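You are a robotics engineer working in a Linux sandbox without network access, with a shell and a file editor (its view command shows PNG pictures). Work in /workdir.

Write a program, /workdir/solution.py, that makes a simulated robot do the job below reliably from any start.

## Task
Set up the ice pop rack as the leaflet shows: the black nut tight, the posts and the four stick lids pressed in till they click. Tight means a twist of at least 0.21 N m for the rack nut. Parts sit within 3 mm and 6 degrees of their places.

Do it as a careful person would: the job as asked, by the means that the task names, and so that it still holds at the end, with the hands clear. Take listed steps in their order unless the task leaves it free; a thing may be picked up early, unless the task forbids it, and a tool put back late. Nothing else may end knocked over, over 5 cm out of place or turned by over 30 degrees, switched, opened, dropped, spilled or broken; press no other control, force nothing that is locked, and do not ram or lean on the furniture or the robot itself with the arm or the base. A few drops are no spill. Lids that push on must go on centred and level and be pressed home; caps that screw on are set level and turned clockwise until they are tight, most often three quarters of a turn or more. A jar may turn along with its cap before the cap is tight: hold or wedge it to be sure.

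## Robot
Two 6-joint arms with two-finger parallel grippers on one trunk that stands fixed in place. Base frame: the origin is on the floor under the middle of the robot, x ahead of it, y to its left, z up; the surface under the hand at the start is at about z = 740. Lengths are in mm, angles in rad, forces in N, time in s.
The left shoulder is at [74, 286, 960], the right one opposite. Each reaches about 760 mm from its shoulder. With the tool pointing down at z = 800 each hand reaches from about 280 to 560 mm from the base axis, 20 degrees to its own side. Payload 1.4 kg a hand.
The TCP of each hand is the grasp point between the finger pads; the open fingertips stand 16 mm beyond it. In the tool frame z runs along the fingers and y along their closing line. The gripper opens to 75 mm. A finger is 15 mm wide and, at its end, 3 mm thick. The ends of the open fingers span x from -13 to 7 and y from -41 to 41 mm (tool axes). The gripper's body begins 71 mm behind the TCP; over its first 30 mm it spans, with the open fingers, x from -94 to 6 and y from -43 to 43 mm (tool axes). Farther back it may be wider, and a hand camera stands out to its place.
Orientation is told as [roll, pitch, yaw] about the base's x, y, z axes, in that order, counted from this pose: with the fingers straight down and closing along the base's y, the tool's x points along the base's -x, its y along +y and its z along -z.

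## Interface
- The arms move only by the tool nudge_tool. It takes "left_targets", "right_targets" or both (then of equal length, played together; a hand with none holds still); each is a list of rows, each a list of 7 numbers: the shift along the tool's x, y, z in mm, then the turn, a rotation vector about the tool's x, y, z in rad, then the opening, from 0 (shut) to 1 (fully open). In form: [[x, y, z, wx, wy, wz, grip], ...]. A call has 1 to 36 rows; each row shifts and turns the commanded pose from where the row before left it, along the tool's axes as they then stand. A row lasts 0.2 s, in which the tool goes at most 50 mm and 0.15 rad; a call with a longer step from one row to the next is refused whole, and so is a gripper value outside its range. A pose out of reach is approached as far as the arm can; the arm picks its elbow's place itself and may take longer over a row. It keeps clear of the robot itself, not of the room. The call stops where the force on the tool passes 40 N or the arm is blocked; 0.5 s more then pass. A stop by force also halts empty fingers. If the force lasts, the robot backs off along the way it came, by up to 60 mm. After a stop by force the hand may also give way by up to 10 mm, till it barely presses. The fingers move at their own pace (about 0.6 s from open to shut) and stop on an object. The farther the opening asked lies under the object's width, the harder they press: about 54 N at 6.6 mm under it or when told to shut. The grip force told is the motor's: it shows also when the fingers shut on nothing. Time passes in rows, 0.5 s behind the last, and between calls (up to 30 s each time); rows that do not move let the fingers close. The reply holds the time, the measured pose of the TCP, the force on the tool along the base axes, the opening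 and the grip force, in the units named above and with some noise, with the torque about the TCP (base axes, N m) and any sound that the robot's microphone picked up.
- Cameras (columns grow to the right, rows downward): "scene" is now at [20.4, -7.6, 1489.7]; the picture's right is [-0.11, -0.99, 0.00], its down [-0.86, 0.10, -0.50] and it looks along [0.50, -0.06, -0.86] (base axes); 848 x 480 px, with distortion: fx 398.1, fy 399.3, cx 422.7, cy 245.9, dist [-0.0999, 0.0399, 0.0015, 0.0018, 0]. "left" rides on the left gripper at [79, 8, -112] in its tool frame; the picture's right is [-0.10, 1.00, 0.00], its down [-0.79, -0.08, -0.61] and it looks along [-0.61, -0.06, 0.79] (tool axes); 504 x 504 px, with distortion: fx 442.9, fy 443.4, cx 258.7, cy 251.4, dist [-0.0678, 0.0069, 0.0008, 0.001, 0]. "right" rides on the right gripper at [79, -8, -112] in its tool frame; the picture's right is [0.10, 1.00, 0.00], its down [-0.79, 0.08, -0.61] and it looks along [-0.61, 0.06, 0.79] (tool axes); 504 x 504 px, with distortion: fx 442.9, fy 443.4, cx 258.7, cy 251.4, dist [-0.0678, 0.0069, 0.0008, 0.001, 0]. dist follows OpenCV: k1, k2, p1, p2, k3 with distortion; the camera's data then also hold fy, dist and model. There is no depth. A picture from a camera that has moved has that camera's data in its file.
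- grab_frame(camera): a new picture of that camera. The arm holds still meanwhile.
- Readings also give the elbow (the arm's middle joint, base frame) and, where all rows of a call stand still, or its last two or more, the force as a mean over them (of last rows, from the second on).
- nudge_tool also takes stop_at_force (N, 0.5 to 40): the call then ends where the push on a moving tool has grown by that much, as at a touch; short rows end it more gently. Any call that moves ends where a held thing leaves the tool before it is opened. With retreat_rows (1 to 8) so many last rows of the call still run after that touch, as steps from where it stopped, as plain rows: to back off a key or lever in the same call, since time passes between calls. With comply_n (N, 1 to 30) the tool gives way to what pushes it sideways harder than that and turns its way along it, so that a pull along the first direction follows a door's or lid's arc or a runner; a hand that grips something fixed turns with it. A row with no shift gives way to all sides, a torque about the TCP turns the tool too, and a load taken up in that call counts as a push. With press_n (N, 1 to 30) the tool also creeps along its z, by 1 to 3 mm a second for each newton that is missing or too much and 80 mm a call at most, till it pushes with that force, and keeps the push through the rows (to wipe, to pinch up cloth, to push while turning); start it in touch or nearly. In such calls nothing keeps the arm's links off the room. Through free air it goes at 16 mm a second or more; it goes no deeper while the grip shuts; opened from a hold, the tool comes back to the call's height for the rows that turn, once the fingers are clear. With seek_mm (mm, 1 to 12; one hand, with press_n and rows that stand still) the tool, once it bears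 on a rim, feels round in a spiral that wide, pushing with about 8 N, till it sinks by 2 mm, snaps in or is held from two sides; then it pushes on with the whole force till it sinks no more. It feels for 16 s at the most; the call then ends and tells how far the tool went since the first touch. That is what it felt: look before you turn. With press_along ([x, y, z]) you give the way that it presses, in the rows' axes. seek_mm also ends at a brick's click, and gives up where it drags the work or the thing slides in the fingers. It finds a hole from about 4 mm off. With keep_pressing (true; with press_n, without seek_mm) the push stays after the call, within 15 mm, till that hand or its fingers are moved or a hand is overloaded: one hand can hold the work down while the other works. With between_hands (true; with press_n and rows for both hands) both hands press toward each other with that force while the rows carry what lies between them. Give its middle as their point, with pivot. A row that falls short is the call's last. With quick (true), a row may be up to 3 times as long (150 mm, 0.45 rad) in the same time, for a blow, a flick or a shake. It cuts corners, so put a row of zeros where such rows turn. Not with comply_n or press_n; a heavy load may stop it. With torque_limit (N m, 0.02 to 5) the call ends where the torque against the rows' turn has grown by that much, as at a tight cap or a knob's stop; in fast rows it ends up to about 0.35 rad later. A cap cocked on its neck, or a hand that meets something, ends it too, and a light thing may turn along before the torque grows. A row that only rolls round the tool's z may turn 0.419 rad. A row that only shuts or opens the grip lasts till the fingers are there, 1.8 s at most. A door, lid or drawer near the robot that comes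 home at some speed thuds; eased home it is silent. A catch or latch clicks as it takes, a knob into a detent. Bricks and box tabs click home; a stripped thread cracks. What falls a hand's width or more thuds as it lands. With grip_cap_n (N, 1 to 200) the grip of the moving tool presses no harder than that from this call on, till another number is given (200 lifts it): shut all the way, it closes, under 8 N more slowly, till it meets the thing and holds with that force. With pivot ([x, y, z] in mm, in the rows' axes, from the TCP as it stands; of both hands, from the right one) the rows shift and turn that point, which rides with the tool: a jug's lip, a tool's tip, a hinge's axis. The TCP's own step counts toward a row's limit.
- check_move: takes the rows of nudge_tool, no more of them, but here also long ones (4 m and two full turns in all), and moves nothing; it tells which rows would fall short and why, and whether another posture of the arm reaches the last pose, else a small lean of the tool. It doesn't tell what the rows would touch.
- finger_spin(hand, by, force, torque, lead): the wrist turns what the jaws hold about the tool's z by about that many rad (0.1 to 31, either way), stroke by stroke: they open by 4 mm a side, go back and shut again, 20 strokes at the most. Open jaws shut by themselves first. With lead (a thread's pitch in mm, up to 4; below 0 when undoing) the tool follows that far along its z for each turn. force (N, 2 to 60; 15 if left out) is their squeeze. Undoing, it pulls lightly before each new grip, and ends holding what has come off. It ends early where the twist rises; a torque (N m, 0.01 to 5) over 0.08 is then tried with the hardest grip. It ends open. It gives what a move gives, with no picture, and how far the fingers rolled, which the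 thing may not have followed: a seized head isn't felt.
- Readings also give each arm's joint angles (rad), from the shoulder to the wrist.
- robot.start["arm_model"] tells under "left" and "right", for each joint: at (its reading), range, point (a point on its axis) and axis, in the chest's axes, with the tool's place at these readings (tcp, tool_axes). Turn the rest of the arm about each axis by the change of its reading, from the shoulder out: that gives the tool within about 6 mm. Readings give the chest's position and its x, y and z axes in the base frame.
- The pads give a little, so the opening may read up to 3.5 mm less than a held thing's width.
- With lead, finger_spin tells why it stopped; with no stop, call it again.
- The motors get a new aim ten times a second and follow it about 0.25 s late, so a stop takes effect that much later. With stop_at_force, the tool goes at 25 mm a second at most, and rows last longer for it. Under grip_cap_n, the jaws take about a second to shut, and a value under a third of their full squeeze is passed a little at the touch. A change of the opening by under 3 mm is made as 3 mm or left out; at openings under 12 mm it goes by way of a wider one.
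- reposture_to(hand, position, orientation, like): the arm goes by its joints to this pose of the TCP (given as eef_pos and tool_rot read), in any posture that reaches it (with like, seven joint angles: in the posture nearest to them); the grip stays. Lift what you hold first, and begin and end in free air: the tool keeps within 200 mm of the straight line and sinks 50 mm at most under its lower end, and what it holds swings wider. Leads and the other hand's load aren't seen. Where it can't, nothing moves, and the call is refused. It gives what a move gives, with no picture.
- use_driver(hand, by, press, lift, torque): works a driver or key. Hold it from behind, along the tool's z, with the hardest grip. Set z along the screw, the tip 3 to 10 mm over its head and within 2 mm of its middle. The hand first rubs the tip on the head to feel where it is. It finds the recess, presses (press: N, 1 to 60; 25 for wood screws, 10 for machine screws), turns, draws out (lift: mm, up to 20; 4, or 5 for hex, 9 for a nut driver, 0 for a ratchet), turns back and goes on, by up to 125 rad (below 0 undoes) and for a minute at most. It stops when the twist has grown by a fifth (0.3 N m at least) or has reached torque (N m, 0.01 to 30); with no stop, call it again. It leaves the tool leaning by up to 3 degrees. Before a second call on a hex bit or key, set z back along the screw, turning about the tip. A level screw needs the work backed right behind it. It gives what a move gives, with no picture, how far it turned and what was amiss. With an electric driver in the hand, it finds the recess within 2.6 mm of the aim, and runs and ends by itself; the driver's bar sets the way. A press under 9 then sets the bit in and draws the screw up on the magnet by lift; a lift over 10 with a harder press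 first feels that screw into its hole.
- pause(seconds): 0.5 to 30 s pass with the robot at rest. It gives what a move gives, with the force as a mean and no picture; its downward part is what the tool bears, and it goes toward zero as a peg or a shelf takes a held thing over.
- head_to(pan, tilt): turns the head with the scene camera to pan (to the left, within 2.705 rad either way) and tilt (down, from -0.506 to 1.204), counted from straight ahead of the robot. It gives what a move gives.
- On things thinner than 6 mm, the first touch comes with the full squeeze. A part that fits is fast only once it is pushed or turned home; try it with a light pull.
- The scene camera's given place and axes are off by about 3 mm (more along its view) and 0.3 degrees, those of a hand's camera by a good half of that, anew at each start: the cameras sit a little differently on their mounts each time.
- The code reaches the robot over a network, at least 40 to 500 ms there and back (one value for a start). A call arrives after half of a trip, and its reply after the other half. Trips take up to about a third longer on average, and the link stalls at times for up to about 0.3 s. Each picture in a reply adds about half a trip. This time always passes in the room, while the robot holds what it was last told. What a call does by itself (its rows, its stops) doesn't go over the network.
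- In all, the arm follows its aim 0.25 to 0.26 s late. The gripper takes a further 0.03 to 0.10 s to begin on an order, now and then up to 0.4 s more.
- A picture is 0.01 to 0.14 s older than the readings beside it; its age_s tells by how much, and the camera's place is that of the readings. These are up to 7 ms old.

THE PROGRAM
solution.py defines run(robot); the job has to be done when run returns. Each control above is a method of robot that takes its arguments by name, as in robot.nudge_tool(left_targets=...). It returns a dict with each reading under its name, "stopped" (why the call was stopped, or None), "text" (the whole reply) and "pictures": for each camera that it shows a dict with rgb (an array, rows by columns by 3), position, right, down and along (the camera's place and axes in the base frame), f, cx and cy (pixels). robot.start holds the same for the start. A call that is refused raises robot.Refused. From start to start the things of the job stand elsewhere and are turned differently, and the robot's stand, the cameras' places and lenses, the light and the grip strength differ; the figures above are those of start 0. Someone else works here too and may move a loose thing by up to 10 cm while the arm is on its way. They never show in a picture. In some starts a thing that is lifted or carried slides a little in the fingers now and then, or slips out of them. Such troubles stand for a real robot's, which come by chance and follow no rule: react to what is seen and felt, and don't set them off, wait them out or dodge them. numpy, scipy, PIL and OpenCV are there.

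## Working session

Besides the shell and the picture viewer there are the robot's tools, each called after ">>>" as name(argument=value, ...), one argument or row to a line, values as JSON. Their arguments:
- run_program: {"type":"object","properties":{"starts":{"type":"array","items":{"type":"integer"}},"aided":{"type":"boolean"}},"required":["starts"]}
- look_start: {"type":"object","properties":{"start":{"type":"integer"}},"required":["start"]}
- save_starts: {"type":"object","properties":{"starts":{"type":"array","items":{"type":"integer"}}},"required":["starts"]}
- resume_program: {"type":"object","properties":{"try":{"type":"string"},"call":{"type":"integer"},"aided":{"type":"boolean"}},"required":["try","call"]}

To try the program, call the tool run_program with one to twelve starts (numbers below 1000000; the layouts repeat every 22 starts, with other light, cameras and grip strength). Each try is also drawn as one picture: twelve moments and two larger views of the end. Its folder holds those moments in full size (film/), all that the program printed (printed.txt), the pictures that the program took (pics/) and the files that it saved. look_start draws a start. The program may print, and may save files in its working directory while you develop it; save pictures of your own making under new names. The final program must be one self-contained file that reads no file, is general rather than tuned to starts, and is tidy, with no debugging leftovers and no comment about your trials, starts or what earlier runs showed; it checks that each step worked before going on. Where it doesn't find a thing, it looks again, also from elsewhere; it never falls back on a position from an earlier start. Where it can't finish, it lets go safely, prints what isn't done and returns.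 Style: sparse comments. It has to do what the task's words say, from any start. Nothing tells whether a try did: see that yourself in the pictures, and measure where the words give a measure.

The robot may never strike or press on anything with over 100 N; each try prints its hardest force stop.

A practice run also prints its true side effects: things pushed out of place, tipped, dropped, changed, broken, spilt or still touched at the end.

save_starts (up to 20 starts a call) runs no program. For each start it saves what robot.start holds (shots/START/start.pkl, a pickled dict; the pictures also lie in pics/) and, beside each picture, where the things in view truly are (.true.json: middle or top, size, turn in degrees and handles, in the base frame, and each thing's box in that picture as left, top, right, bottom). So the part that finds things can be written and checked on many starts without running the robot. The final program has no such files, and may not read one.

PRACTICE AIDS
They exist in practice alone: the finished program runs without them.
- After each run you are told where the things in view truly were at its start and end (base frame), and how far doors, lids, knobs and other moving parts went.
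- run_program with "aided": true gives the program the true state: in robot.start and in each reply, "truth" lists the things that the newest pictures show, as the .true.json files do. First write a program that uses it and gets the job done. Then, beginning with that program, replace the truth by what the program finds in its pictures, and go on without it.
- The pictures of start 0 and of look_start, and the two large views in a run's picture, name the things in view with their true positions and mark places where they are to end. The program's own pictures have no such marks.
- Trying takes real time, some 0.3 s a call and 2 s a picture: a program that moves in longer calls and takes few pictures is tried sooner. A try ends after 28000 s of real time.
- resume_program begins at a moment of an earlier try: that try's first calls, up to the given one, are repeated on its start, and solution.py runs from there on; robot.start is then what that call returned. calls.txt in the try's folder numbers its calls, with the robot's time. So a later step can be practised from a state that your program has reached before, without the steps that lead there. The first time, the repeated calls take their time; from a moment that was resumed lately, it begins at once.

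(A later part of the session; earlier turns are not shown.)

>>> run_program(
  starts=[28,30,32,35,37,41],
)

```text
start 28: the program ran to its end; ended at 5588 s after 2711 calls; force stops 0; side effects: none; picture: runs/020_start28/film.png
truly, at the start (base frame, mm): mold plate middle [539.0, -13.0, 756.0], turned -89.0 degrees; round pop mold middle [368.0, 371.0, 792.0], turned 2.0 degrees; round pop mold middle [277.0, 20.0, 784.0], turned 93.0 degrees; flat pop mold middle [555.0, 234.0, 784.0], turned -103.0 degrees; flat pop mold middle [384.0, 160.0, 759.0], turned 99.0 degrees; rack post middle [303.0, 343.0, 793.0], turned -88.0 degrees; rack post middle [305.0, 293.0, 793.0], turned -88.0 degrees; round stick lid middle [570.0, -206.0, 762.0], turned -13.0 degrees; round stick lid middle [343.0, -224.0, 762.0], turned 77.0 degrees; flat stick lid middle [555.0, -265.0, 758.0], turned 158.0 degrees; flat stick lid middle [296.0, -375.0, 758.0], turned -82.0 degrees; mold board middle [385.0, 297.0, 755.0], turned -88.0 degrees; rack base middle [420.0, 0.0, 793.0], turned -90.0 degrees; plate rest middle [539.0, -13.0, 747.0], turned -89.0 degrees; lid board middle [417.0, -331.0, 773.0], turned -89.0 degrees
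truly, at the end (base frame, mm): mold plate middle [420.0, 1.0, 831.0], turned -90.0 degrees; round pop mold middle [368.0, 371.0, 792.0], turned 2.0 degrees; round pop mold middle [277.0, 20.0, 784.0], turned 93.0 degrees; flat pop mold middle [555.0, 234.0, 784.0], turned -103.0 degrees; rack post middle [420.0, 142.0, 794.0], turned 146.0 degrees; rack nut middle [420.0, 0.0, 844.0], turned -164.0 degrees; round stick lid middle [523.0, -350.0, 762.0], turned -129.0 degrees; flat stick lid middle [555.0, -265.0, 758.0], turned 158.0 degrees; flat stick lid middle [296.0, -375.0, 758.0], turned -82.0 degrees; lid board middle [417.0, -331.0, 773.0], turned -89.0 degrees; mold board middle [385.0, 297.0, 755.0], turned -88.0 degrees
Not done: nut, round mold, round mold, flat mold, flat mold, round lid, round lid, flat lid, flat lid (the nut does not get tight).

start 30: the program ran to its end; ended at 1994 s after 1009 calls; force stops 0; side effects: none; picture: runs/020_start30/film.png
truly, at the start (base frame, mm): mold plate middle [617.0, -3.0, 756.0], turned -92.0 degrees; round pop mold middle [364.0, 70.0, 784.0], turned -153.0 degrees; round pop mold middle [323.0, 328.0, 784.0], turned 43.0 degrees; flat pop mold middle [505.0, 374.0, 792.0], turned 120.0 degrees; flat pop mold middle [497.0, 159.0, 784.0], turned -15.0 degrees; rack post middle [418.0, 331.0, 793.0], turned -81.0 degrees; rack post middle [425.0, 282.0, 793.0], turned -81.0 degrees; rack nut middle [467.0, 229.0, 759.0], turned -100.0 degrees; round stick lid middle [618.0, -208.0, 762.0], turned 135.0 degrees; flat stick lid middle [327.0, -462.0, 758.0], turned 161.0 degrees; flat stick lid middle [346.0, -318.0, 758.0], turned 46.0 degrees; rack base middle [470.0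, -50.0, 793.0], turned -90.0 degrees; mold board middle [504.0, 294.0, 755.0], turned -81.0 degrees; plate rest middle [617.0, -3.0, 747.0], turned -92.0 degrees; lid board middle [466.0, -407.0, 773.0], turned -94.0 degrees
truly, at the end (base frame, mm): mold plate middle [469.0, -50.0, 830.0], turned -90.0 degrees; round pop mold middle [470.0, -104.0, 801.0], turned 156.0 degrees; round pop mold middle [468.0, 4.0, 801.0], turned -52.0 degrees; flat pop mold middle [469.0, -153.0, 801.0], turned -90.0 degrees; flat pop mold middle [470.0, 54.0, 801.0], turned -90.0 degrees; rack post middle [470.0, -192.0, 794.0], turned 166.0 degrees; rack post middle [470.0, 92.0, 794.0], turned 137.0 degrees; rack nut middle [470.0, -50.0, 844.0], turned 167.0 degrees; round stick lid middle [468.0, 4.0, 839.0], turned -73.0 degrees; round stick lid middle [470.0, -104.0, 839.0], turned 149.0 degrees; flat stick lid middle [469.0, -153.0, 839.0], turned 90.0 degrees; flat stick lid middle [470.0, 54.0, 839.0], turned 90.0 degrees; lid board middle [466.0, -407.0, 773.0], turned -94.0 degrees; mold board middle [505.0, 294.0, 755.0], turned -81.0 degrees

start 32: the program ran to its end; ended at 719 s after 245 calls; force stops 0; side effects: none; picture: runs/020_start32/film.png
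truly, at the start (base frame, mm): mold plate middle [501.0, 44.0, 756.0], turned -92.0 degrees; round pop mold middle [469.0, 404.0, 792.0], turned 36.0 degrees; round pop mold middle [439.0, 546.0, 757.0], turned 137.0 degrees; flat pop mold middle [211.0, 356.0, 784.0], turned -163.0 degrees; flat pop mold middle [455.0, 264.0, 784.0], turned 85.0 degrees; rack post middle [323.0, 476.0, 793.0], turned -100.0 degrees; rack post middle [314.0, 427.0, 793.0], turned -100.0 degrees; rack nut middle [227.0, 201.0, 751.0], turned -89.0 degrees; round stick lid middle [516.0, -178.0, 762.0], turned 124.0 degrees; round stick lid middle [204.0, -187.0, 763.0], turned -140.0 degrees; flat stick lid middle [512.0, -337.0, 758.0], turned 87.0 degrees; flat stick lid middle [361.0, -363.0, 765.0], turned 31.0 degrees; lid board middle [370.0, -308.0, 773.0], turned -87.0 degrees; mold board middle [393.0, 413.0, 755.0], turned -100.0 degrees; rack base middle [370.0, 50.0, 793.0], turned -90.0 degrees
truly, at the end (base frame, mm): mold plate middle [501.0, 44.0, 756.0], turned -92.0 degrees; round pop mold middle [504.0, 383.0, 762.0], turned 46.0 degrees; round pop mold middle [439.0, 546.0, 757.0], turned 137.0 degrees; flat pop mold middle [211.0, 356.0, 784.0], turned -163.0 degrees; flat pop mold middle [455.0, 264.0, 784.0], turned 85.0 degrees; rack post middle [370.0, -92.0, 794.0], turned 165.0 degrees; rack nut middle [227.0, 201.0, 751.0], turned -89.0 degrees; round stick lid middle [516.0, -178.0, 762.0], turned 124.0 degrees; round stick lid middle [204.0, -187.0, 763.0], turned -140.0 degrees; flat stick lid middle [512.0, -337.0, 758.0], turned 87.0 degrees; flat stick lid middle [361.0, -363.0, 765.0], turned 31.0 degrees; mold board middle [393.0, 413.0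, 755.0], turned -100.0 degrees; lid board middle [370.0, -308.0, 773.0], turned -87.0 degrees
Not done: post, plate, nut, round mold, round mold, flat mold, flat mold, round lid, round lid, flat lid, flat lid (a post was not found).

start 35: the program ran to its end; ended at 1207 s after 603 calls; force stops 0; side effects: none; picture: runs/020_start35/film.png
truly, at the start (base frame, mm): mold plate middle [494.0, -132.0, 756.0], turned -84.0 degrees; round pop mold middle [467.0, 290.0, 784.0], turned 97.0 degrees; round pop mold middle [218.0, 12.0, 784.0], turned 53.0 degrees; flat pop mold middle [256.0, -68.0, 784.0], turned -43.0 degrees; flat pop mold middle [194.0, 182.0, 752.0], turned -39.0 degrees; rack post middle [334.0, 208.0, 793.0], turned -100.0 degrees; rack post middle [325.0, 158.0, 793.0], turned -100.0 degrees; rack nut middle [249.0, 335.0, 751.0], turned -111.0 degrees; round stick lid middle [262.0, -166.0, 763.0], turned -135.0 degrees; round stick lid middle [500.0, -187.0, 772.0], turned 18.0 degrees; flat stick lid middle [416.0, -367.0, 757.0], turned -50.0 degrees; flat stick lid middle [241.0, -325.0, 758.0], turned -109.0 degrees; rack base middle [370.0, -150.0, 793.0], turned -90.0 degrees; mold board middle [404.0, 145.0, 755.0], turned -100.0 degrees; plate rest middle [494.0, -132.0, 747.0], turned -84.0 degrees; lid board middle [375.0, -465.0, 773.0], turned -90.0 degrees
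truly, at the end (base frame, mm): mold plate middle [370.0, -150.0, 830.0], turned -90.0 degrees; round pop mold middle [370.0, -204.0, 801.0], turned 42.0 degrees; round pop mold middle [369.0, -96.0, 801.0], turned 21.0 degrees; flat pop mold middle [371.0, -48.0, 801.0], turned -90.0 degrees; flat pop mold middle [369.0, -253.0, 801.0], turned -90.0 degrees; rack post middle [370.0, -8.0, 794.0], turned -30.0 degrees; rack post middle [370.0, -292.0, 794.0], turned -120.0 degrees; rack nut middle [370.0, -150.0, 844.0], turned -65.0 degrees; round stick lid middle [370.0, -204.0, 839.0], turned 173.0 degrees; round stick lid middle [369.0, -96.0, 839.0], turned -139.0 degrees; flat stick lid middle [371.0, -48.0, 839.0], turned -90.0 degrees; flat stick lid middle [369.0, -253.0, 839.0], turned -90.0 degrees; lid board middle [375.0, -465.0, 773.0], turned -90.0 degrees; rack base middle [370.0, -150.0, 793.0], turned -90.0 degrees

start 37: the program ran to its end; ended at 2415 s after 1128 calls; force stops 0; side effects: none; picture: runs/020_start37/film.png
truly, at the start (base frame, mm): mold plate middle [637.0, -61.0, 756.0], turned -102.0 degrees; round pop mold middle [301.0, 313.0, 784.0], turned 168.0 degrees; round pop mold middle [512.0, 387.0, 792.0], turned 88.0 degrees; flat pop mold middle [361.0, 247.0, 792.0], turned 7.0 degrees; flat pop mold middle [624.0, 168.0, 784.0], turned 98.0 degrees; rack post middle [395.0, 365.0, 793.0], turned -90.0 degrees; rack post middle [395.0, 315.0, 793.0], turned -90.0 degrees; round stick lid middle [552.0, -376.0, 762.0], turned -36.0 degrees; round stick lid middle [312.0, -370.0, 763.0], turned 134.0 degrees; flat stick lid middle [338.0, -39.0, 758.0], turned 99.0 degrees; flat stick lid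 middle [600.0, -249.0, 758.0], turned -106.0 degrees; rack base middle [470.0, 0.0, 793.0], turned -90.0 degrees; mold board middle [475.0, 315.0, 755.0], turned -90.0 degrees; lid board middle [435.0, -314.0, 773.0], turned -84.0 degrees; plate rest middle [637.0, -61.0, 747.0], turned -102.0 degrees
truly, at the end (base frame, mm): mold plate middle [470.0, 1.0, 830.0], turned -90.0 degrees; round pop mold middle [469.0, 55.0, 801.0], turned -155.0 degrees; round pop mold middle [469.0, -54.0, 801.0], turned 53.0 degrees; flat pop mold middle [470.0, 104.0, 801.0], turned 90.0 degrees; flat pop mold middle [469.0, -103.0, 801.0], turned 90.0 degrees; rack post middle [470.0, -142.0, 794.0], turned -164.0 degrees; rack post middle [470.0, 142.0, 794.0], turned -170.0 degrees; rack nut middle [470.0, 0.0, 844.0], turned -49.0 degrees; round stick lid middle [469.0, 55.0, 839.0], turned -137.0 degrees; round stick lid middle [469.0, -54.0, 839.0], turned -118.0 degrees; flat stick lid middle [469.0, -103.0, 839.0], turned -90.0 degrees; flat stick lid middle [470.0, 104.0, 839.0], turned -89.0 degrees; lid board middle [435.0, -315.0, 773.0], turned -84.0 degrees; mold board middle [472.0, 302.0, 755.0], turned -93.0 degrees

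start 41: the program ran to its end; ended at 1146 s after 417 calls; force stops 0; side effects: ip knob on the floor; picture: runs/020_start41/film.png
truly, at the start (base frame, mm): mold plate middle [568.0, -76.0, 756.0], turned -90.0 degrees; round pop mold middle [257.0, 256.0, 784.0], turned 2.0 degrees; round pop mold middle [435.0, 381.0, 784.0], turned -70.0 degrees; flat pop mold middle [618.0, 202.0, 784.0], turned -60.0 degrees; flat pop mold middle [499.0, 125.0, 756.0], turned 23.0 degrees; rack post middle [345.0, 315.0, 793.0], turned -90.0 degrees; rack post middle [345.0, 265.0, 793.0], turned -90.0 degrees; rack nut middle [319.0, 388.0, 751.0], turned 179.0 degrees; round stick lid middle [560.0, -466.0, 762.0], turned 117.0 degrees; round stick lid middle [569.0, -407.0, 762.0], turned -34.0 degrees; flat stick lid middle [289.0, -442.0, 757.0], turned -7.0 degrees; flat stick lid middle [393.0, -496.0, 758.0], turned -32.0 degrees; rack base middle [420.0, -50.0, 793.0], turned -90.0 degrees; mold board middle [425.0, 265.0, 755.0], turned -90.0 degrees; lid board middle [435.0, -394.0, 773.0], turned -103.0 degrees; plate rest middle [568.0, -76.0, 747.0], turned -90.0 degrees
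truly, at the end (base frame, mm): mold plate middle [421.0, -51.0, 831.0], turned -90.0 degrees; round pop mold middle [257.0, 256.0, 784.0], turned 2.0 degrees; round pop mold middle [435.0, 381.0, 784.0], turned -70.0 degrees; flat pop mold middle [618.0, 202.0, 784.0], turned -60.0 degrees; flat pop mold middle [513.0, 430.0, 752.0], turned -60.0 degrees; rack post middle [420.0, 92.0, 794.0], turned 32.0 degrees; rack post middle [420.0, -192.0, 794.0], turned -107.0 degrees; round stick lid middle [560.0, -466.0, 762.0], turned 117.0 degrees; round stick lid middle [569.0, -407.0, 762.0], turned -34.0 degrees; flat stick lid middle [289.0, -442.0, 757.0], turned -7.0 degrees; flat stick lid middle [393.0, -496.0, 758.0], turned -32.0 degrees; lid board middle [435.0, -394.0, 773.0], turned -103.0 degrees; mold board middle [425.0, 265.0, 755.0], turned -90.0 degrees
Not done: nut, round mold, round mold, flat mold, flat mold, round lid, round lid, flat lid, flat lid (a nut was not found).
```

```bash
cd /workdir; for n in 28 30 32 35 37 41; do echo == $n; grep -E "SETBACK|END|FORCED|identified|STATE" runs/020_start$n/log.txt | grep -v "forced drop" | cut -c1-150 | awk '{k=$0; sub(/^ *[0-9]+ +[0-9.]+ +/,"",k); if (k!=p) print; p=k}' | head -70; done
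```

```text
== 28
 26  61.4  STATE [] cpu 18
 67 172.6  STATE [('post', 142.0)] cpu 35
 76 191.2      ## FORCED DROP post row 7 of 13 [438.5 132.8 876.4] heard: snap
 82 200.1      identified post[488.1  71.  752.6] l93 [34.7 93.7 -4.5]
 84 213.9      !! SETBACK the post lies otherwise than expected
135 313.9  STATE [('post', -142.0)] cpu 52
148 340.2      ## FORCED DROP round lid row 7 of 15 [ 524.3 -384.9  799.8] 
155 355.6      identified round lid[ 524.6 -347.7  756.1] l110 [ 67.8 -64.7 -34.8]
181 402.8  STATE [('plate', 0.0)] cpu 58
191 423.4      ## FORCED DROP nut row 6 of 20 [462.1 323.3 829. ] 
197 434.8      identified nut[421.8 419.4 751. ] l0 [ -0.   0. 100.]
511 1117.2      !! SETBACK the nut does not get tight
779 1662.3      !! SETBACK the left arm is held back
805 1724.0      identified nut[417.4   2.1 841.6] l0 [  0.  -0. 100.]
805 1724.0      identified nut[417.4   2.  842.5] l0 [  0.   0. 100.]
805 1724.0      identified nut[417.4   2.  842.9] l0 [  0.   0. 100.]
805 1724.0      identified nut[417.5   2.  843.1] l0 [  0.   0. 100.]
805 1724.0      identified nut[417.4   1.9 843.1] l0 [  0.   0. 100.]
805 1724.0      identified nut[417.5   1.9 843.4] l0 [  0.  -0. 100.]
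805 1724.0      identified nut[417.5   1.9 843.5] l0 [  0.   0. 100.]
805 1724.0      identified nut[417.5   1.8 843.6] l0 [  0.   0. 100.]
805 1724.0      identified round mold[365.3 372.4 788.9] l0 [  0.  -0. 100.]
805 1724.0      identified round mold[275.4  20.7 781. ] l0 [  0.1  -0.1 100. ]
805 1724.0      identified flat mold[552.5 236.1 783.4] l0 [  0.2   0.1 100. ]
805 1724.0      identified flat mold[609.4 433.3 779.6] l0 [ -0.1   0.  100. ]
805 1724.0      identified round lid[ 342.5 -224.8  760.9] l110 [ 74.1  58.  -33.9]
805 1724.0      identified round lid[ 521.3 -349.2  763.7] l111 [ 67.4 -64.7 -35.7]
805 1724.0      identified flat lid[ 295.8 -375.3  757.4] l107 [ 13.1 -94.9 -28.7]
805 1724.0      identified flat lid[ 554.6 -264.7  760.2] l107 [-89.2  34.8 -28.9]
805 1724.0  STATE [('plate', 0.0)] cpu 87
805 1724.0      !! SETBACK the nut is out of reach
831 1798.1      identified nut[416.9   1.6 842.1] l0 [  0.  -0. 100.]
831 1798.1      identified round mold[275.2  21.1 783.9] l0 [  0.  -0. 100.]
831 1798.1      identified round mold[366.  375.9 785.3] l0 [  0.   -0.1 100. ]
831 1798.1      identified flat mold[606.6 432.8 782.9] l0 [ -0.  -0. 100.]
831 1798.1      identified flat mold[553.1 236.6 781.7] l0 [  0.   -0.1 100. ]
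831 1798.1      identified round lid[ 341.1 -225.1  761.3] l110 [ 74.1  58.1 -33.7]
831 1798.1      identified round lid[ 521.3 -349.1  762.4] l111 [ 68.  -64.3 -35.3]
831 1798.1      identified flat lid[ 295.7 -373.8  758.8] l107 [ 13.2 -94.9 -28.5]
831 1798.1      identified flat lid[ 552.2 -263.2  763.8] l107 [-89.1  34.8 -29.3]
831 1798.1  STATE [('plate', 0.0)] cpu 99
1204 2551.2      !! SETBACK the nut does not get tight
2342 4833.7      identified nut[417.8   1.1 841.5] l0 [  0.   0. 100.]
2342 4833.7      identified round mold[364.8 372.8 791. ] l0 [  0.1  -0.  100. ]
2342 4833.7      identified round mold[275.3  20.3 783.2] l0 [ -0.1   0.2 100. ]
2342 4833.7      identified flat mold[553.4 236.7 782.7] l0 [ -0.2  -0.1 100. ]
2342 4833.7      identified flat mold[607.3 433.4 782.7] l0 [ -0.1  -0.1 100. ]
2342 4833.7      identified round lid[ 341.5 -224.   763.1] l108 [ 73.6  60.  -31.4]
2342 4833.7      identified round lid[ 522.1 -349.2  762.3] l110 [ 67.6 -65.1 -34.6]
2342 4833.7      identified flat lid[ 296.  -374.3  758.2] l106 [ 13.1 -95.1 -28.2]
2342 4833.7      identified flat lid[ 555.5 -264.8  759.7] l106 [-89.3  35.1 -28.1]
2342 4833.7  STATE [('plate', 0.0)] cpu 131
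2710 5582.9      !! SETBACK the nut does not get tight
2711 5587.5  END cpu 136 looks 88 rss 358
== 30
 26  48.2  STATE [] cpu 17
 38  91.9      ## FORCED DROP post row 16 of 17 [ 470.5 -185.7  823. ] 
 55 148.1      identified post[ 497.  -120.4  759.3] l89 [-45.3 -89.1   1.9]
105 235.1  STATE [('post', 142.0)] cpu 48
107 242.5      !! SETBACK the post lies otherwise than expected
169 345.0  STATE [('post', -142.0)] cpu 62
182 366.6      ## FORCED DROP round lid row 1 of 6 [ 642.1 -296.   783.6] 
188 377.4      identified round lid[ 621.5 -210.8  761.6] l109 [-30.4  89.3 -33.3]
198 391.4      ## FORCED DROP plate row 1 of 9 [587.5   7.  861.2] 
206 410.6      identified plate[601.8   3.7 756.4] l2 [ 4.3  0.1 99.9]
230 448.4  STATE [('plate', 0.0)] cpu 74
240 467.5      ## FORCED DROP nut row 11 of 13 [468.5 -44.3 872.4] heard: snap
247 485.4      identified nut[260.3 157.3 755. ] l112 [ 93.    0.8 -36.8]
250 495.8      !! SETBACK the nut is not where it was
263 522.9      identified nut[499.3 338.  763. ] l94 [-10.7  99.1  -7.8]
273 548.6      ## FORCED DROP flat mold row 1 of 4 [475.7 430.4 806.6] heard: snap
300 598.2      identified nut[484.5   1.9 844.1] l0 [ -0.   0. 100.]
300 598.2      identified round mold[360.9  76.1 783.3] l0 [ -0.    0.3 100. ]
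300 598.2      identified round mold[316.7 333.7 784.5] l0 [  0.   -0.3 100. ]
300 598.2      identified flat mold[493.9 165.9 783.5] l0 [ -0.   -0.1 100. ]
300 598.2      identified flat mold[453.9 465.1 752.7] l84 [-29.5  95.   10. ]
300 598.2      identified round lid[ 498.5 -526.4  762. ] l109 [-21.6 -92.1 -32.4]
300 598.2      identified round lid[ 619.  -207.7  768.9] l114 [-26.8  87.1 -41.2]
300 598.2      identified flat lid[ 344.  -312.3  762.2] l113 [ 68.   62.2 -38.9]
300 598.2      identified flat lid[ 327.4 -457.6  760.3] l105 [-91.3  32.3 -25.1]
300 598.2  STATE [('plate', 0.0)] cpu 110
426 881.4  STATE [('nut', 0.0)] cpu 115
445 914.8  STATE [('round mold', 54.0)] cpu 123
466 950.6  STATE [('round mold', -54.0)] cpu 126
476 966.8      ## FORCED DROP flat mold row 5 of 19 [501.9 103.2 904.6] heard: thud
482 976.0      identified flat mold[520.6 198.3 762.6] l80 [31.1 93.5 16.9]
491 995.6      !! SETBACK there is no place for the flat mold as it is held
502 1017.9      identified flat mold[474.2 478.7 752. ] l85 [-50.3  85.9   9.5]
510 1035.8      !! SETBACK there is no place for the flat mold as it is held
513 1042.1      !! SETBACK the left arm was stopped: stopped in row 9 (left hand): the held thing left the tool; the commanded pose is now the measure
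539 1100.3      identified flat mold[509.9 416.3 762.6] l93 [-13.4  99.   -4.6]
539 1100.3      identified flat mold[520.  198.6 763. ] l80 [31.2 93.4 17.4]
539 1100.3      identified round lid[ 499.4 -525.9  761.7] l110 [-21.1 -91.8 -33.5]
539 1100.3      identified round lid[ 619.2 -209.5  766.6] l112 [-27.7  88.8 -36.7]
539 1100.3      identified flat lid[ 327.9 -456.6  761.3] l106 [-91.   30.9 -27.5]
539 1100.3      identified flat lid[ 344.2 -313.4  759.7] l107 [ 66.5  69.  -28.6]
539 1100.3  STATE [('round mold', -54.0)] cpu 147
628 1288.7        !! SETBACK the flat mold does not go in
630 1290.6      !! SETBACK there is no place for the flat mold as it is held
638 1315.0      identified flat mold[434.4 478.8 759. ] l85 [-85.7  50.9   8.3]
659 1356.6  STATE [('flat mold', 103.0)] cpu 169
671 1376.4      !! SETBACK there is no place for the flat mold as it is held
681 1394.5      identified flat mold[520.9 480.  762.2] l85 [-94.1  32.7   8.5]
692 1413.6      ## FORCED DROP flat mold row 14 of 27 [446.4 436.3 808.5] 
698 1423.9      identified flat mold[424.2 443.1 752.2] l85 [-77.4 -62.8   7.9]
717 1457.2  STATE [('flat mold', -103.0)] cpu 182
731 1489.9      ## FORCED DROP round lid row 18 of 30 [ 533.7 -204.7  899.2] 
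737 1499.5      identified round lid[ 522.9 -218.5  760. ] l110 [ 20.6  91.7 -34.1]
800 1623.0  STATE [('round lid', 54.0)] cpu 219
868 1738.4  STATE [('round lid', -54.0)] cpu 230
880 1775.0      ## FORCED DROP flat lid row 20 of 24 [335.   28.8 810.9] heard: thud
887 1791.7      identified flat lid[322.8   7.6 758.1] l107 [-47.3 -83.3 -28.7]
940 1883.3  STATE [('flat lid', 103.0)] cpu 260
952 1904.4      ## FORCED DROP flat lid row 18 of 37 [ 451.4 -407.7  859.5] heard: snap
958 1911.6      identified flat lid[ 444.7 -328.8  767.2] l62 [ 23.6 -85.1  46.9]
1008 1990.0  STATE [('flat lid', -103.0)] cpu 269
1009 1993.9  END cpu 269 looks 185 rss 374
== 32
 26  55.3  STATE [] cpu 17
 36 101.0      ## FORCED DROP post row 9 of 23 [489.9 322.4 907. ] heard: thud
141 404.4  STATE [('post', 142.0)] cpu 106
145 410.8      identified round mold[499.9 388.  760.1] l87 [ 76.8 -63.9   5.4]
145 410.8    !! SETBACK a post was not found
170 462.9      identified nut[222.7 203.1 752.8] l0 [ -0.   0. 100.]
170 462.9      identified round mold[434.8 551.8 754.2] l85 [48.5 86.9  9.5]
170 462.9      identified round mold[499.2 385.7 762.7] l89 [ 77.  -63.8   1.6]
170 462.9      identified flat mold[451.5 267.7 782.5] l0 [ -0.   -0.1 100. ]
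170 462.9      identified flat mold[208.1 360.4 780.8] l0 [  0.1  -0.1 100. ]
170 462.9      identified round lid[ 513.7 -171.8  765.7] l109 [  6.3  94.4 -32.4]
170 462.9      identified round lid[ 202.8 -183.5  762.4] l109 [ 18.5 -92.8 -32.5]
170 462.9      identified flat lid[ 361.5 -358.9  765.7] l100 [ 83.6  52.  -17.7]
170 462.9      identified flat lid[ 512.7 -333.1  758.8] l107 [  4.4  95.5 -29.3]
170 462.9  STATE [('post', 142.0)] cpu 138
170 462.9    !! SETBACK a post was not found
196 549.0      identified nut[224.2 203.1 752. ] l0 [ -0.  -0. 100.]
196 549.0      identified round mold[433.8 550.2 757.5] l85 [48.6 86.9  9. ]
196 549.0      identified round mold[500.2 387.2 760.6] l88 [ 76.6 -64.2   3.3]
196 549.0      identified flat mold[205.6 359.7 784.4] l0 [ -0.1  -0.  100. ]
196 549.0      identified flat mold[451.3 269.  782.9] l0 [ -0.1   0.1 100. ]
196 549.0      identified round lid[ 202.7 -185.3  761. ] l112 [ 17.7 -91.2 -37. ]
196 549.0      identified round lid[ 513.5 -173.1  765.9] l110 [  8.   93.5 -34.7]
196 549.0      identified flat lid[ 360.9 -359.8  765.2] l100 [ 83.4  52.5 -17. ]
196 549.0      identified flat lid[ 510.7 -333.3  760.3] l107 [  4.4  95.6 -28.9]
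196 549.0  STATE [('post', 142.0)] cpu 168
196 549.0    !! SETBACK a post was not found
222 631.9      identified nut[223.  204.4 751.6] l0 [ -0.  -0. 100.]
222 631.9      identified round mold[433.6 550.9 756.3] l85 [48.8 86.8  8.9]
222 631.9      identified round mold[499.8 387.2 760.8] l88 [ 76.6 -64.2   3.3]
222 631.9      identified flat mold[451.7 269.9 783.6] l0 [ -0.1  -0.1 100. ]
222 631.9      identified round lid[ 203.3 -183.   762.6] l110 [ 18.  -92.3 -33.9]
222 631.9      identified round lid[ 514.6 -173.4  764.5] l109 [  6.6  94.5 -32.1]
222 631.9      identified flat lid[ 511.1 -332.7  760.8] l107 [  4.1  95.7 -28.8]
222 631.9      identified flat lid[ 361.4 -359.4  764.6] l100 [ 83.5  52.4 -16.8]
222 631.9  STATE [('post', 142.0)] cpu 199
244 714.4      identified flat mold[205.5 359.1 785.9] l0 [  0.1  -0.1 100. ]
244 714.4    !! SETBACK a post was not found
245 719.2  END cpu 203 looks 101 rss 405
== 35
 26  54.2  STATE [] cpu 17
 51 120.5  STATE [('post', 142.0)] cpu 30
 73 157.7  STATE [('post', -142.0)] cpu 33
 84 180.0      ## FORCED DROP round lid row 5 of 14 [ 511.  -455.6  789.5] heard: snap
 90 189.9      identified round lid[ 541.  -351.5  761.8] l109 [  3.4  94.6 -32.1]
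103 212.5      ## FORCED DROP plate row 2 of 9 [ 482.9 -137.8  875.1] heard: snap
110 226.2      identified plate[ 487.  -137.8  756.3] l0 [  0.8  -0.4 100. ]
136 269.2  STATE [('plate', 0.0)] cpu 46
146 292.0      ## FORCED DROP nut row 13 of 17 [ 395.4 -122.1  871.3] heard: snapheard: thud
153 310.6      identified nut[472.7 -85.5 755.9] l88 [52.  85.4  2.8]
261 582.9  STATE [('nut', 0.0)] cpu 56
282 620.9  STATE [('round mold', -54.0)] cpu 62
306 661.6  STATE [('round mold', 54.0)] cpu 65
328 709.1  STATE [('flat mold', -103.0)] cpu 75
331 721.1      !! SETBACK the flat mold lies otherwise than expected
373 802.3  STATE [('flat mold', 103.0)] cpu 92
426 896.5  STATE [('round lid', -54.0)] cpu 102
472 976.2  STATE [('round lid', 54.0)] cpu 108
535 1092.0  STATE [('flat lid', 103.0)] cpu 122
602 1202.8  STATE [('flat lid', -103.0)] cpu 129
603 1206.6  END cpu 129 looks 96 rss 280
== 37
 26  53.5  STATE [] cpu 17
 36  98.7      ## FORCED DROP post row 10 of 20 [516.1  72.4 863.6] 
 43 117.0      identified post[609.3 126.8 749.2] l87 [ 33.2 -94.2   5.2]
138 272.6  STATE [('post', 142.0)] cpu 42
151 306.7      ## FORCED DROP post row 41 of 43 [470.4 477.9 770.8] 
157 320.1      identified post[475.9 476.8 748.6] l92 [-48.7  87.3  -3.8]
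159 328.6      !! SETBACK the post is not where it was
163 338.6      identified post[529.1 425.9 748.1] l93 [-79.1  60.9  -5.1]
165 348.4      !! SETBACK something stands too close to the post
190 407.2      identified nut[728.  386.1 749.1] l0 [  0.  -0. 100.]
190 407.2      identified round mold[299.8 314.  782.8] l0 [ -0.   -0.1 100. ]
190 407.2      identified round mold[512.9 388.7 788. ] l0 [  0.1  -0.2 100. ]
190 407.2      identified flat mold[627.4 168.9 781.5] l0 [ -0.1  -0.1 100. ]
190 407.2      identified flat mold[359.3 247.7 789.5] l0 [ -0.2   0.1 100. ]
190 407.2      identified round lid[ 547.3 -377.4  761.3] l110 [ 93.6   4.9 -34.8]
190 407.2      identified round lid[ 306.7 -371.6  765.2] l109 [ 41.2  85.1 -32.5]
190 407.2      identified flat lid[335.1 -38.6 758.6] l107 [-13.9  94.8 -28.7]
190 407.2      identified flat lid[ 597.8 -249.7  756.7] l107 [-27.1 -91.8 -28.9]
190 407.2  STATE [('post', 142.0)] cpu 85
204 467.0      identified post[529.3 426.1 750.5] l90 [-79.8  60.2  -0.8]
207 484.1      !! SETBACK the post is not where it was
219 512.6      identified post[530.  425.5 750.5] l96 [-78.9  60.6 -10.3]
221 526.3      !! SETBACK the post is not where it was
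256 620.4      identified post[529.7 424.3 752.8] l94 [-78.6  61.5  -6.2]
259 650.1      !! SETBACK the post is not where it was
263 662.7      identified post[530.5 424.9 751.8] l96 [-76.8  63.4  -9.7]
265 669.9      !! SETBACK the post lies otherwise than expected
290 728.9      identified nut[729.3 385.7 749. ] l0 [ -0.   0. 100.]
290 728.9      identified round mold[299.7 314.6 783.9] l0 [ -0.1  -0.1 100. ]
290 728.9      identified round mold[511.9 389.  789.6] l0 [  0.2  -0.3 100. ]
290 728.9      identified flat mold[359.6 248.4 789.3] l0 [  0.1  -0.1 100. ]
290 728.9      identified flat mold[629.2 169.7 780.3] l0 [ -0.1   0.1 100. ]
290 728.9      identified round lid[ 306.9 -371.2  765.9] l112 [ 41.4  82.8 -37.9]
290 728.9      identified round lid[ 546.4 -376.1  763.1] l111 [ 93.5   3.3 -35.3]
290 728.9      identified flat lid[336.1 -38.9 758.2] l107 [-13.9  94.8 -28.6]
290 728.9      identified flat lid[ 597.  -248.   758.8] l107 [-26.8 -91.9 -29.1]
290 728.9  STATE [('post', 142.0)] cpu 190
304 798.5      identified post[529.7 425.3 749.7] l91 [-79.4  60.8  -1.7]
373 914.7        !! SETBACK the post does not go in
442 1032.3      identified post[484.1 202.8 751.4] l83 [90.8 40.  12.5]
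444 1049.6      !! SETBACK the post lies otherwise than expected
448 1061.1      identified flat mold[297.  244.7 752. ] l88 [-99.7   7.8   2.9]
512 1174.5  STATE [('post', -142.0)] cpu 241
526 1201.9      ## FORCED DROP flat lid row 2 of 21 [ 561.  -199.6  809.1] heard: snap
534 1223.3      identified flat lid[ 579.1 -230.6  757.6] l106 [-17.5 -94.6 -27.3]
583 1310.0  STATE [('plate', 0.0)] cpu 251
593 1331.7      ## FORCED DROP nut row 3 of 17 [693.5 349.3 866.3] heard: snap
599 1341.7      identified nut[694.1 352.4 746. ] l0 [ -0.  -0. 100.]
730 1640.7  STATE [('nut', 0.0)] cpu 258
741 1666.4      ## FORCED DROP round mold row 11 of 21 [440.5  67.6 920.4] heard: thud
748 1687.0      identified round mold[385.5 111.1 760.2] l91 [-95.9 -28.3  -1.9]
771 1736.3  STATE [('round mold', 54.0)] cpu 272
791 1775.5  STATE [('round mold', -54.0)] cpu 276
812 1823.5  STATE [('flat mold', 103.0)] cpu 289
851 1903.8  STATE [('flat mold', -103.0)] cpu 299
906 2008.0  STATE [('round lid', 54.0)] cpu 311
976 2134.9  STATE [('round lid', -54.0)] cpu 322
1037 2241.0  STATE [('flat lid', -103.0)] cpu 329
1046 2263.1      ## FORCED DROP flat lid row 14 of 26 [448.5 322.2 879.9] heard: snapheard: thud
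1052 2273.4      identified flat lid[422.8 330.  762.8] l106 [ -7.3 -95.9 -27.5]
1127 2411.5  STATE [('flat lid', 103.0)] cpu 344
1128 2415.2  END cpu 344 looks 209 rss 434
== 41
 26  58.0  STATE [] cpu 19
 39 103.4      ## FORCED DROP flat mold row 5 of 37 [558.5  13.4 818.7] 
 47 131.4      identified flat mold[507.7  69.4 752.9] l84 [ -4.8 -99.4   9.8]
 58 164.3      ## FORCED DROP post row 12 of 19 [474.3 -46.2 827.3] 
 65 182.0      identified post[424.8 -10.6 749.4] l91 [ 32.8 -94.5  -1.6]
111 278.9  STATE [('post', 142.0)] cpu 46
113 288.0        identified post[421.4  -9.3 754.7] l89 [ 32.8 -94.4   1.9]
113 288.0      !! SETBACK the post is not where it was
123 309.5      ## FORCED DROP post row 4 of 6 [291.9  67.7 767.9] heard: snap
131 333.9      identified post[318.6  49.3 747. ] l92 [ 46.3 -88.6  -3.3]
181 431.8  STATE [('post', -142.0)] cpu 65
193 456.5      ## FORCED DROP plate row 1 of 10 [558.5 -77.5 855.4] 
199 470.6      identified plate[563.6 -77.6 755.7] l0 [  0.5  -0.3 100. ]
244 564.1  STATE [('plate', 0.0)] cpu 81
255 584.1      ## FORCED DROP nut row 3 of 17 [437.9 258.3 832.2] 
336 838.6    !! SETBACK a nut was not found
363 917.4      identified round mold[257.5 255.7 785.3] l0 [  0.  -0. 100.]
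363 917.4      identified round mold[436.3 381.4 782.9] l0 [ -0.2  -0.1 100. ]
363 917.4      identified flat mold[513.  430.2 752.6] l85 [-50.   86.1   9.3]
363 917.4      identified flat mold[619.8 200.8 781.8] l0 [ -0.1  -0.1 100. ]
363 917.4      identified round lid[ 565.6 -410.3  765. ] l108 [-61.5 -72.6 -30.9]
363 917.4      identified round lid[ 557.6 -470.3  762. ] l109 [ 18.6  92.8 -32.2]
363 917.4      identified flat lid[ 286.3 -443.6  757.7] l95 [ 98.8 -12.1  -9.1]
363 917.4      identified flat lid[ 388.7 -498.4  757.7] l107 [ 80.8 -51.  -29.6]
363 917.4  STATE [('plate', 0.0)] cpu 175
363 917.4    !! SETBACK a nut was not found
390 1016.0      identified round mold[258.7 257.7 782.9] l0 [ -0.1  -0.1 100. ]
390 1016.0      identified round mold[436.6 380.4 782.8] l0 [ -0.   -0.1 100. ]
390 1016.0      identified flat mold[513.3 429.6 753. ] l85 [-49.9  86.2   9.5]
390 1016.0      identified flat mold[618.8 199.7 783.6] l0 [ -0.3   0.  100. ]
390 1016.0      identified round lid[ 567.2 -409.3  759.5] l109 [-60.4 -72.6 -33. ]
390 1016.0      identified round lid[ 556.5 -467.9  762.9] l109 [ 19.5  92.8 -31.8]
390 1016.0      identified flat lid[ 388.9 -497.3  756.9] l107 [ 81.  -50.8 -29.2]
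390 1016.0      identified flat lid[ 284.8 -440.7  759.1] l95 [ 98.9 -11.6  -9.4]
390 1016.0  STATE [('plate', 0.0)] cpu 204
390 1016.0    !! SETBACK a nut was not found
416 1111.7      identified round mold[436.2 381.4 784.3] l0 [ -0.4  -0.2 100. ]
416 1111.7      identified round mold[258.6 259.1 780.1] l0 [ -0.1  -0.1 100. ]
416 1111.7      identified flat mold[619.2 201.4 781.7] l0 [ -0.2  -0.  100. ]
416 1111.7      identified flat mold[513.9 429.5 751.9] l84 [-50.4  85.8   9.7]
416 1111.7      identified round lid[ 566.9 -409.1  761.9] l109 [-60.7 -72.5 -32.5]
416 1111.7      identified round lid[ 555.5 -469.8  762.3] l110 [ 19.8  91.8 -34.3]
416 1111.7      identified flat lid[ 388.2 -497.4  759.1] l107 [ 80.6 -51.1 -29.9]
416 1111.7      identified flat lid[ 284.8 -443.1  757.7] l96 [ 98.7 -12.6 -10.3]
416 1111.7  STATE [('plate', 0.0)] cpu 238
416 1111.7    !! SETBACK a nut was not found
417 1145.3  END cpu 238 looks 123 rss 388
```

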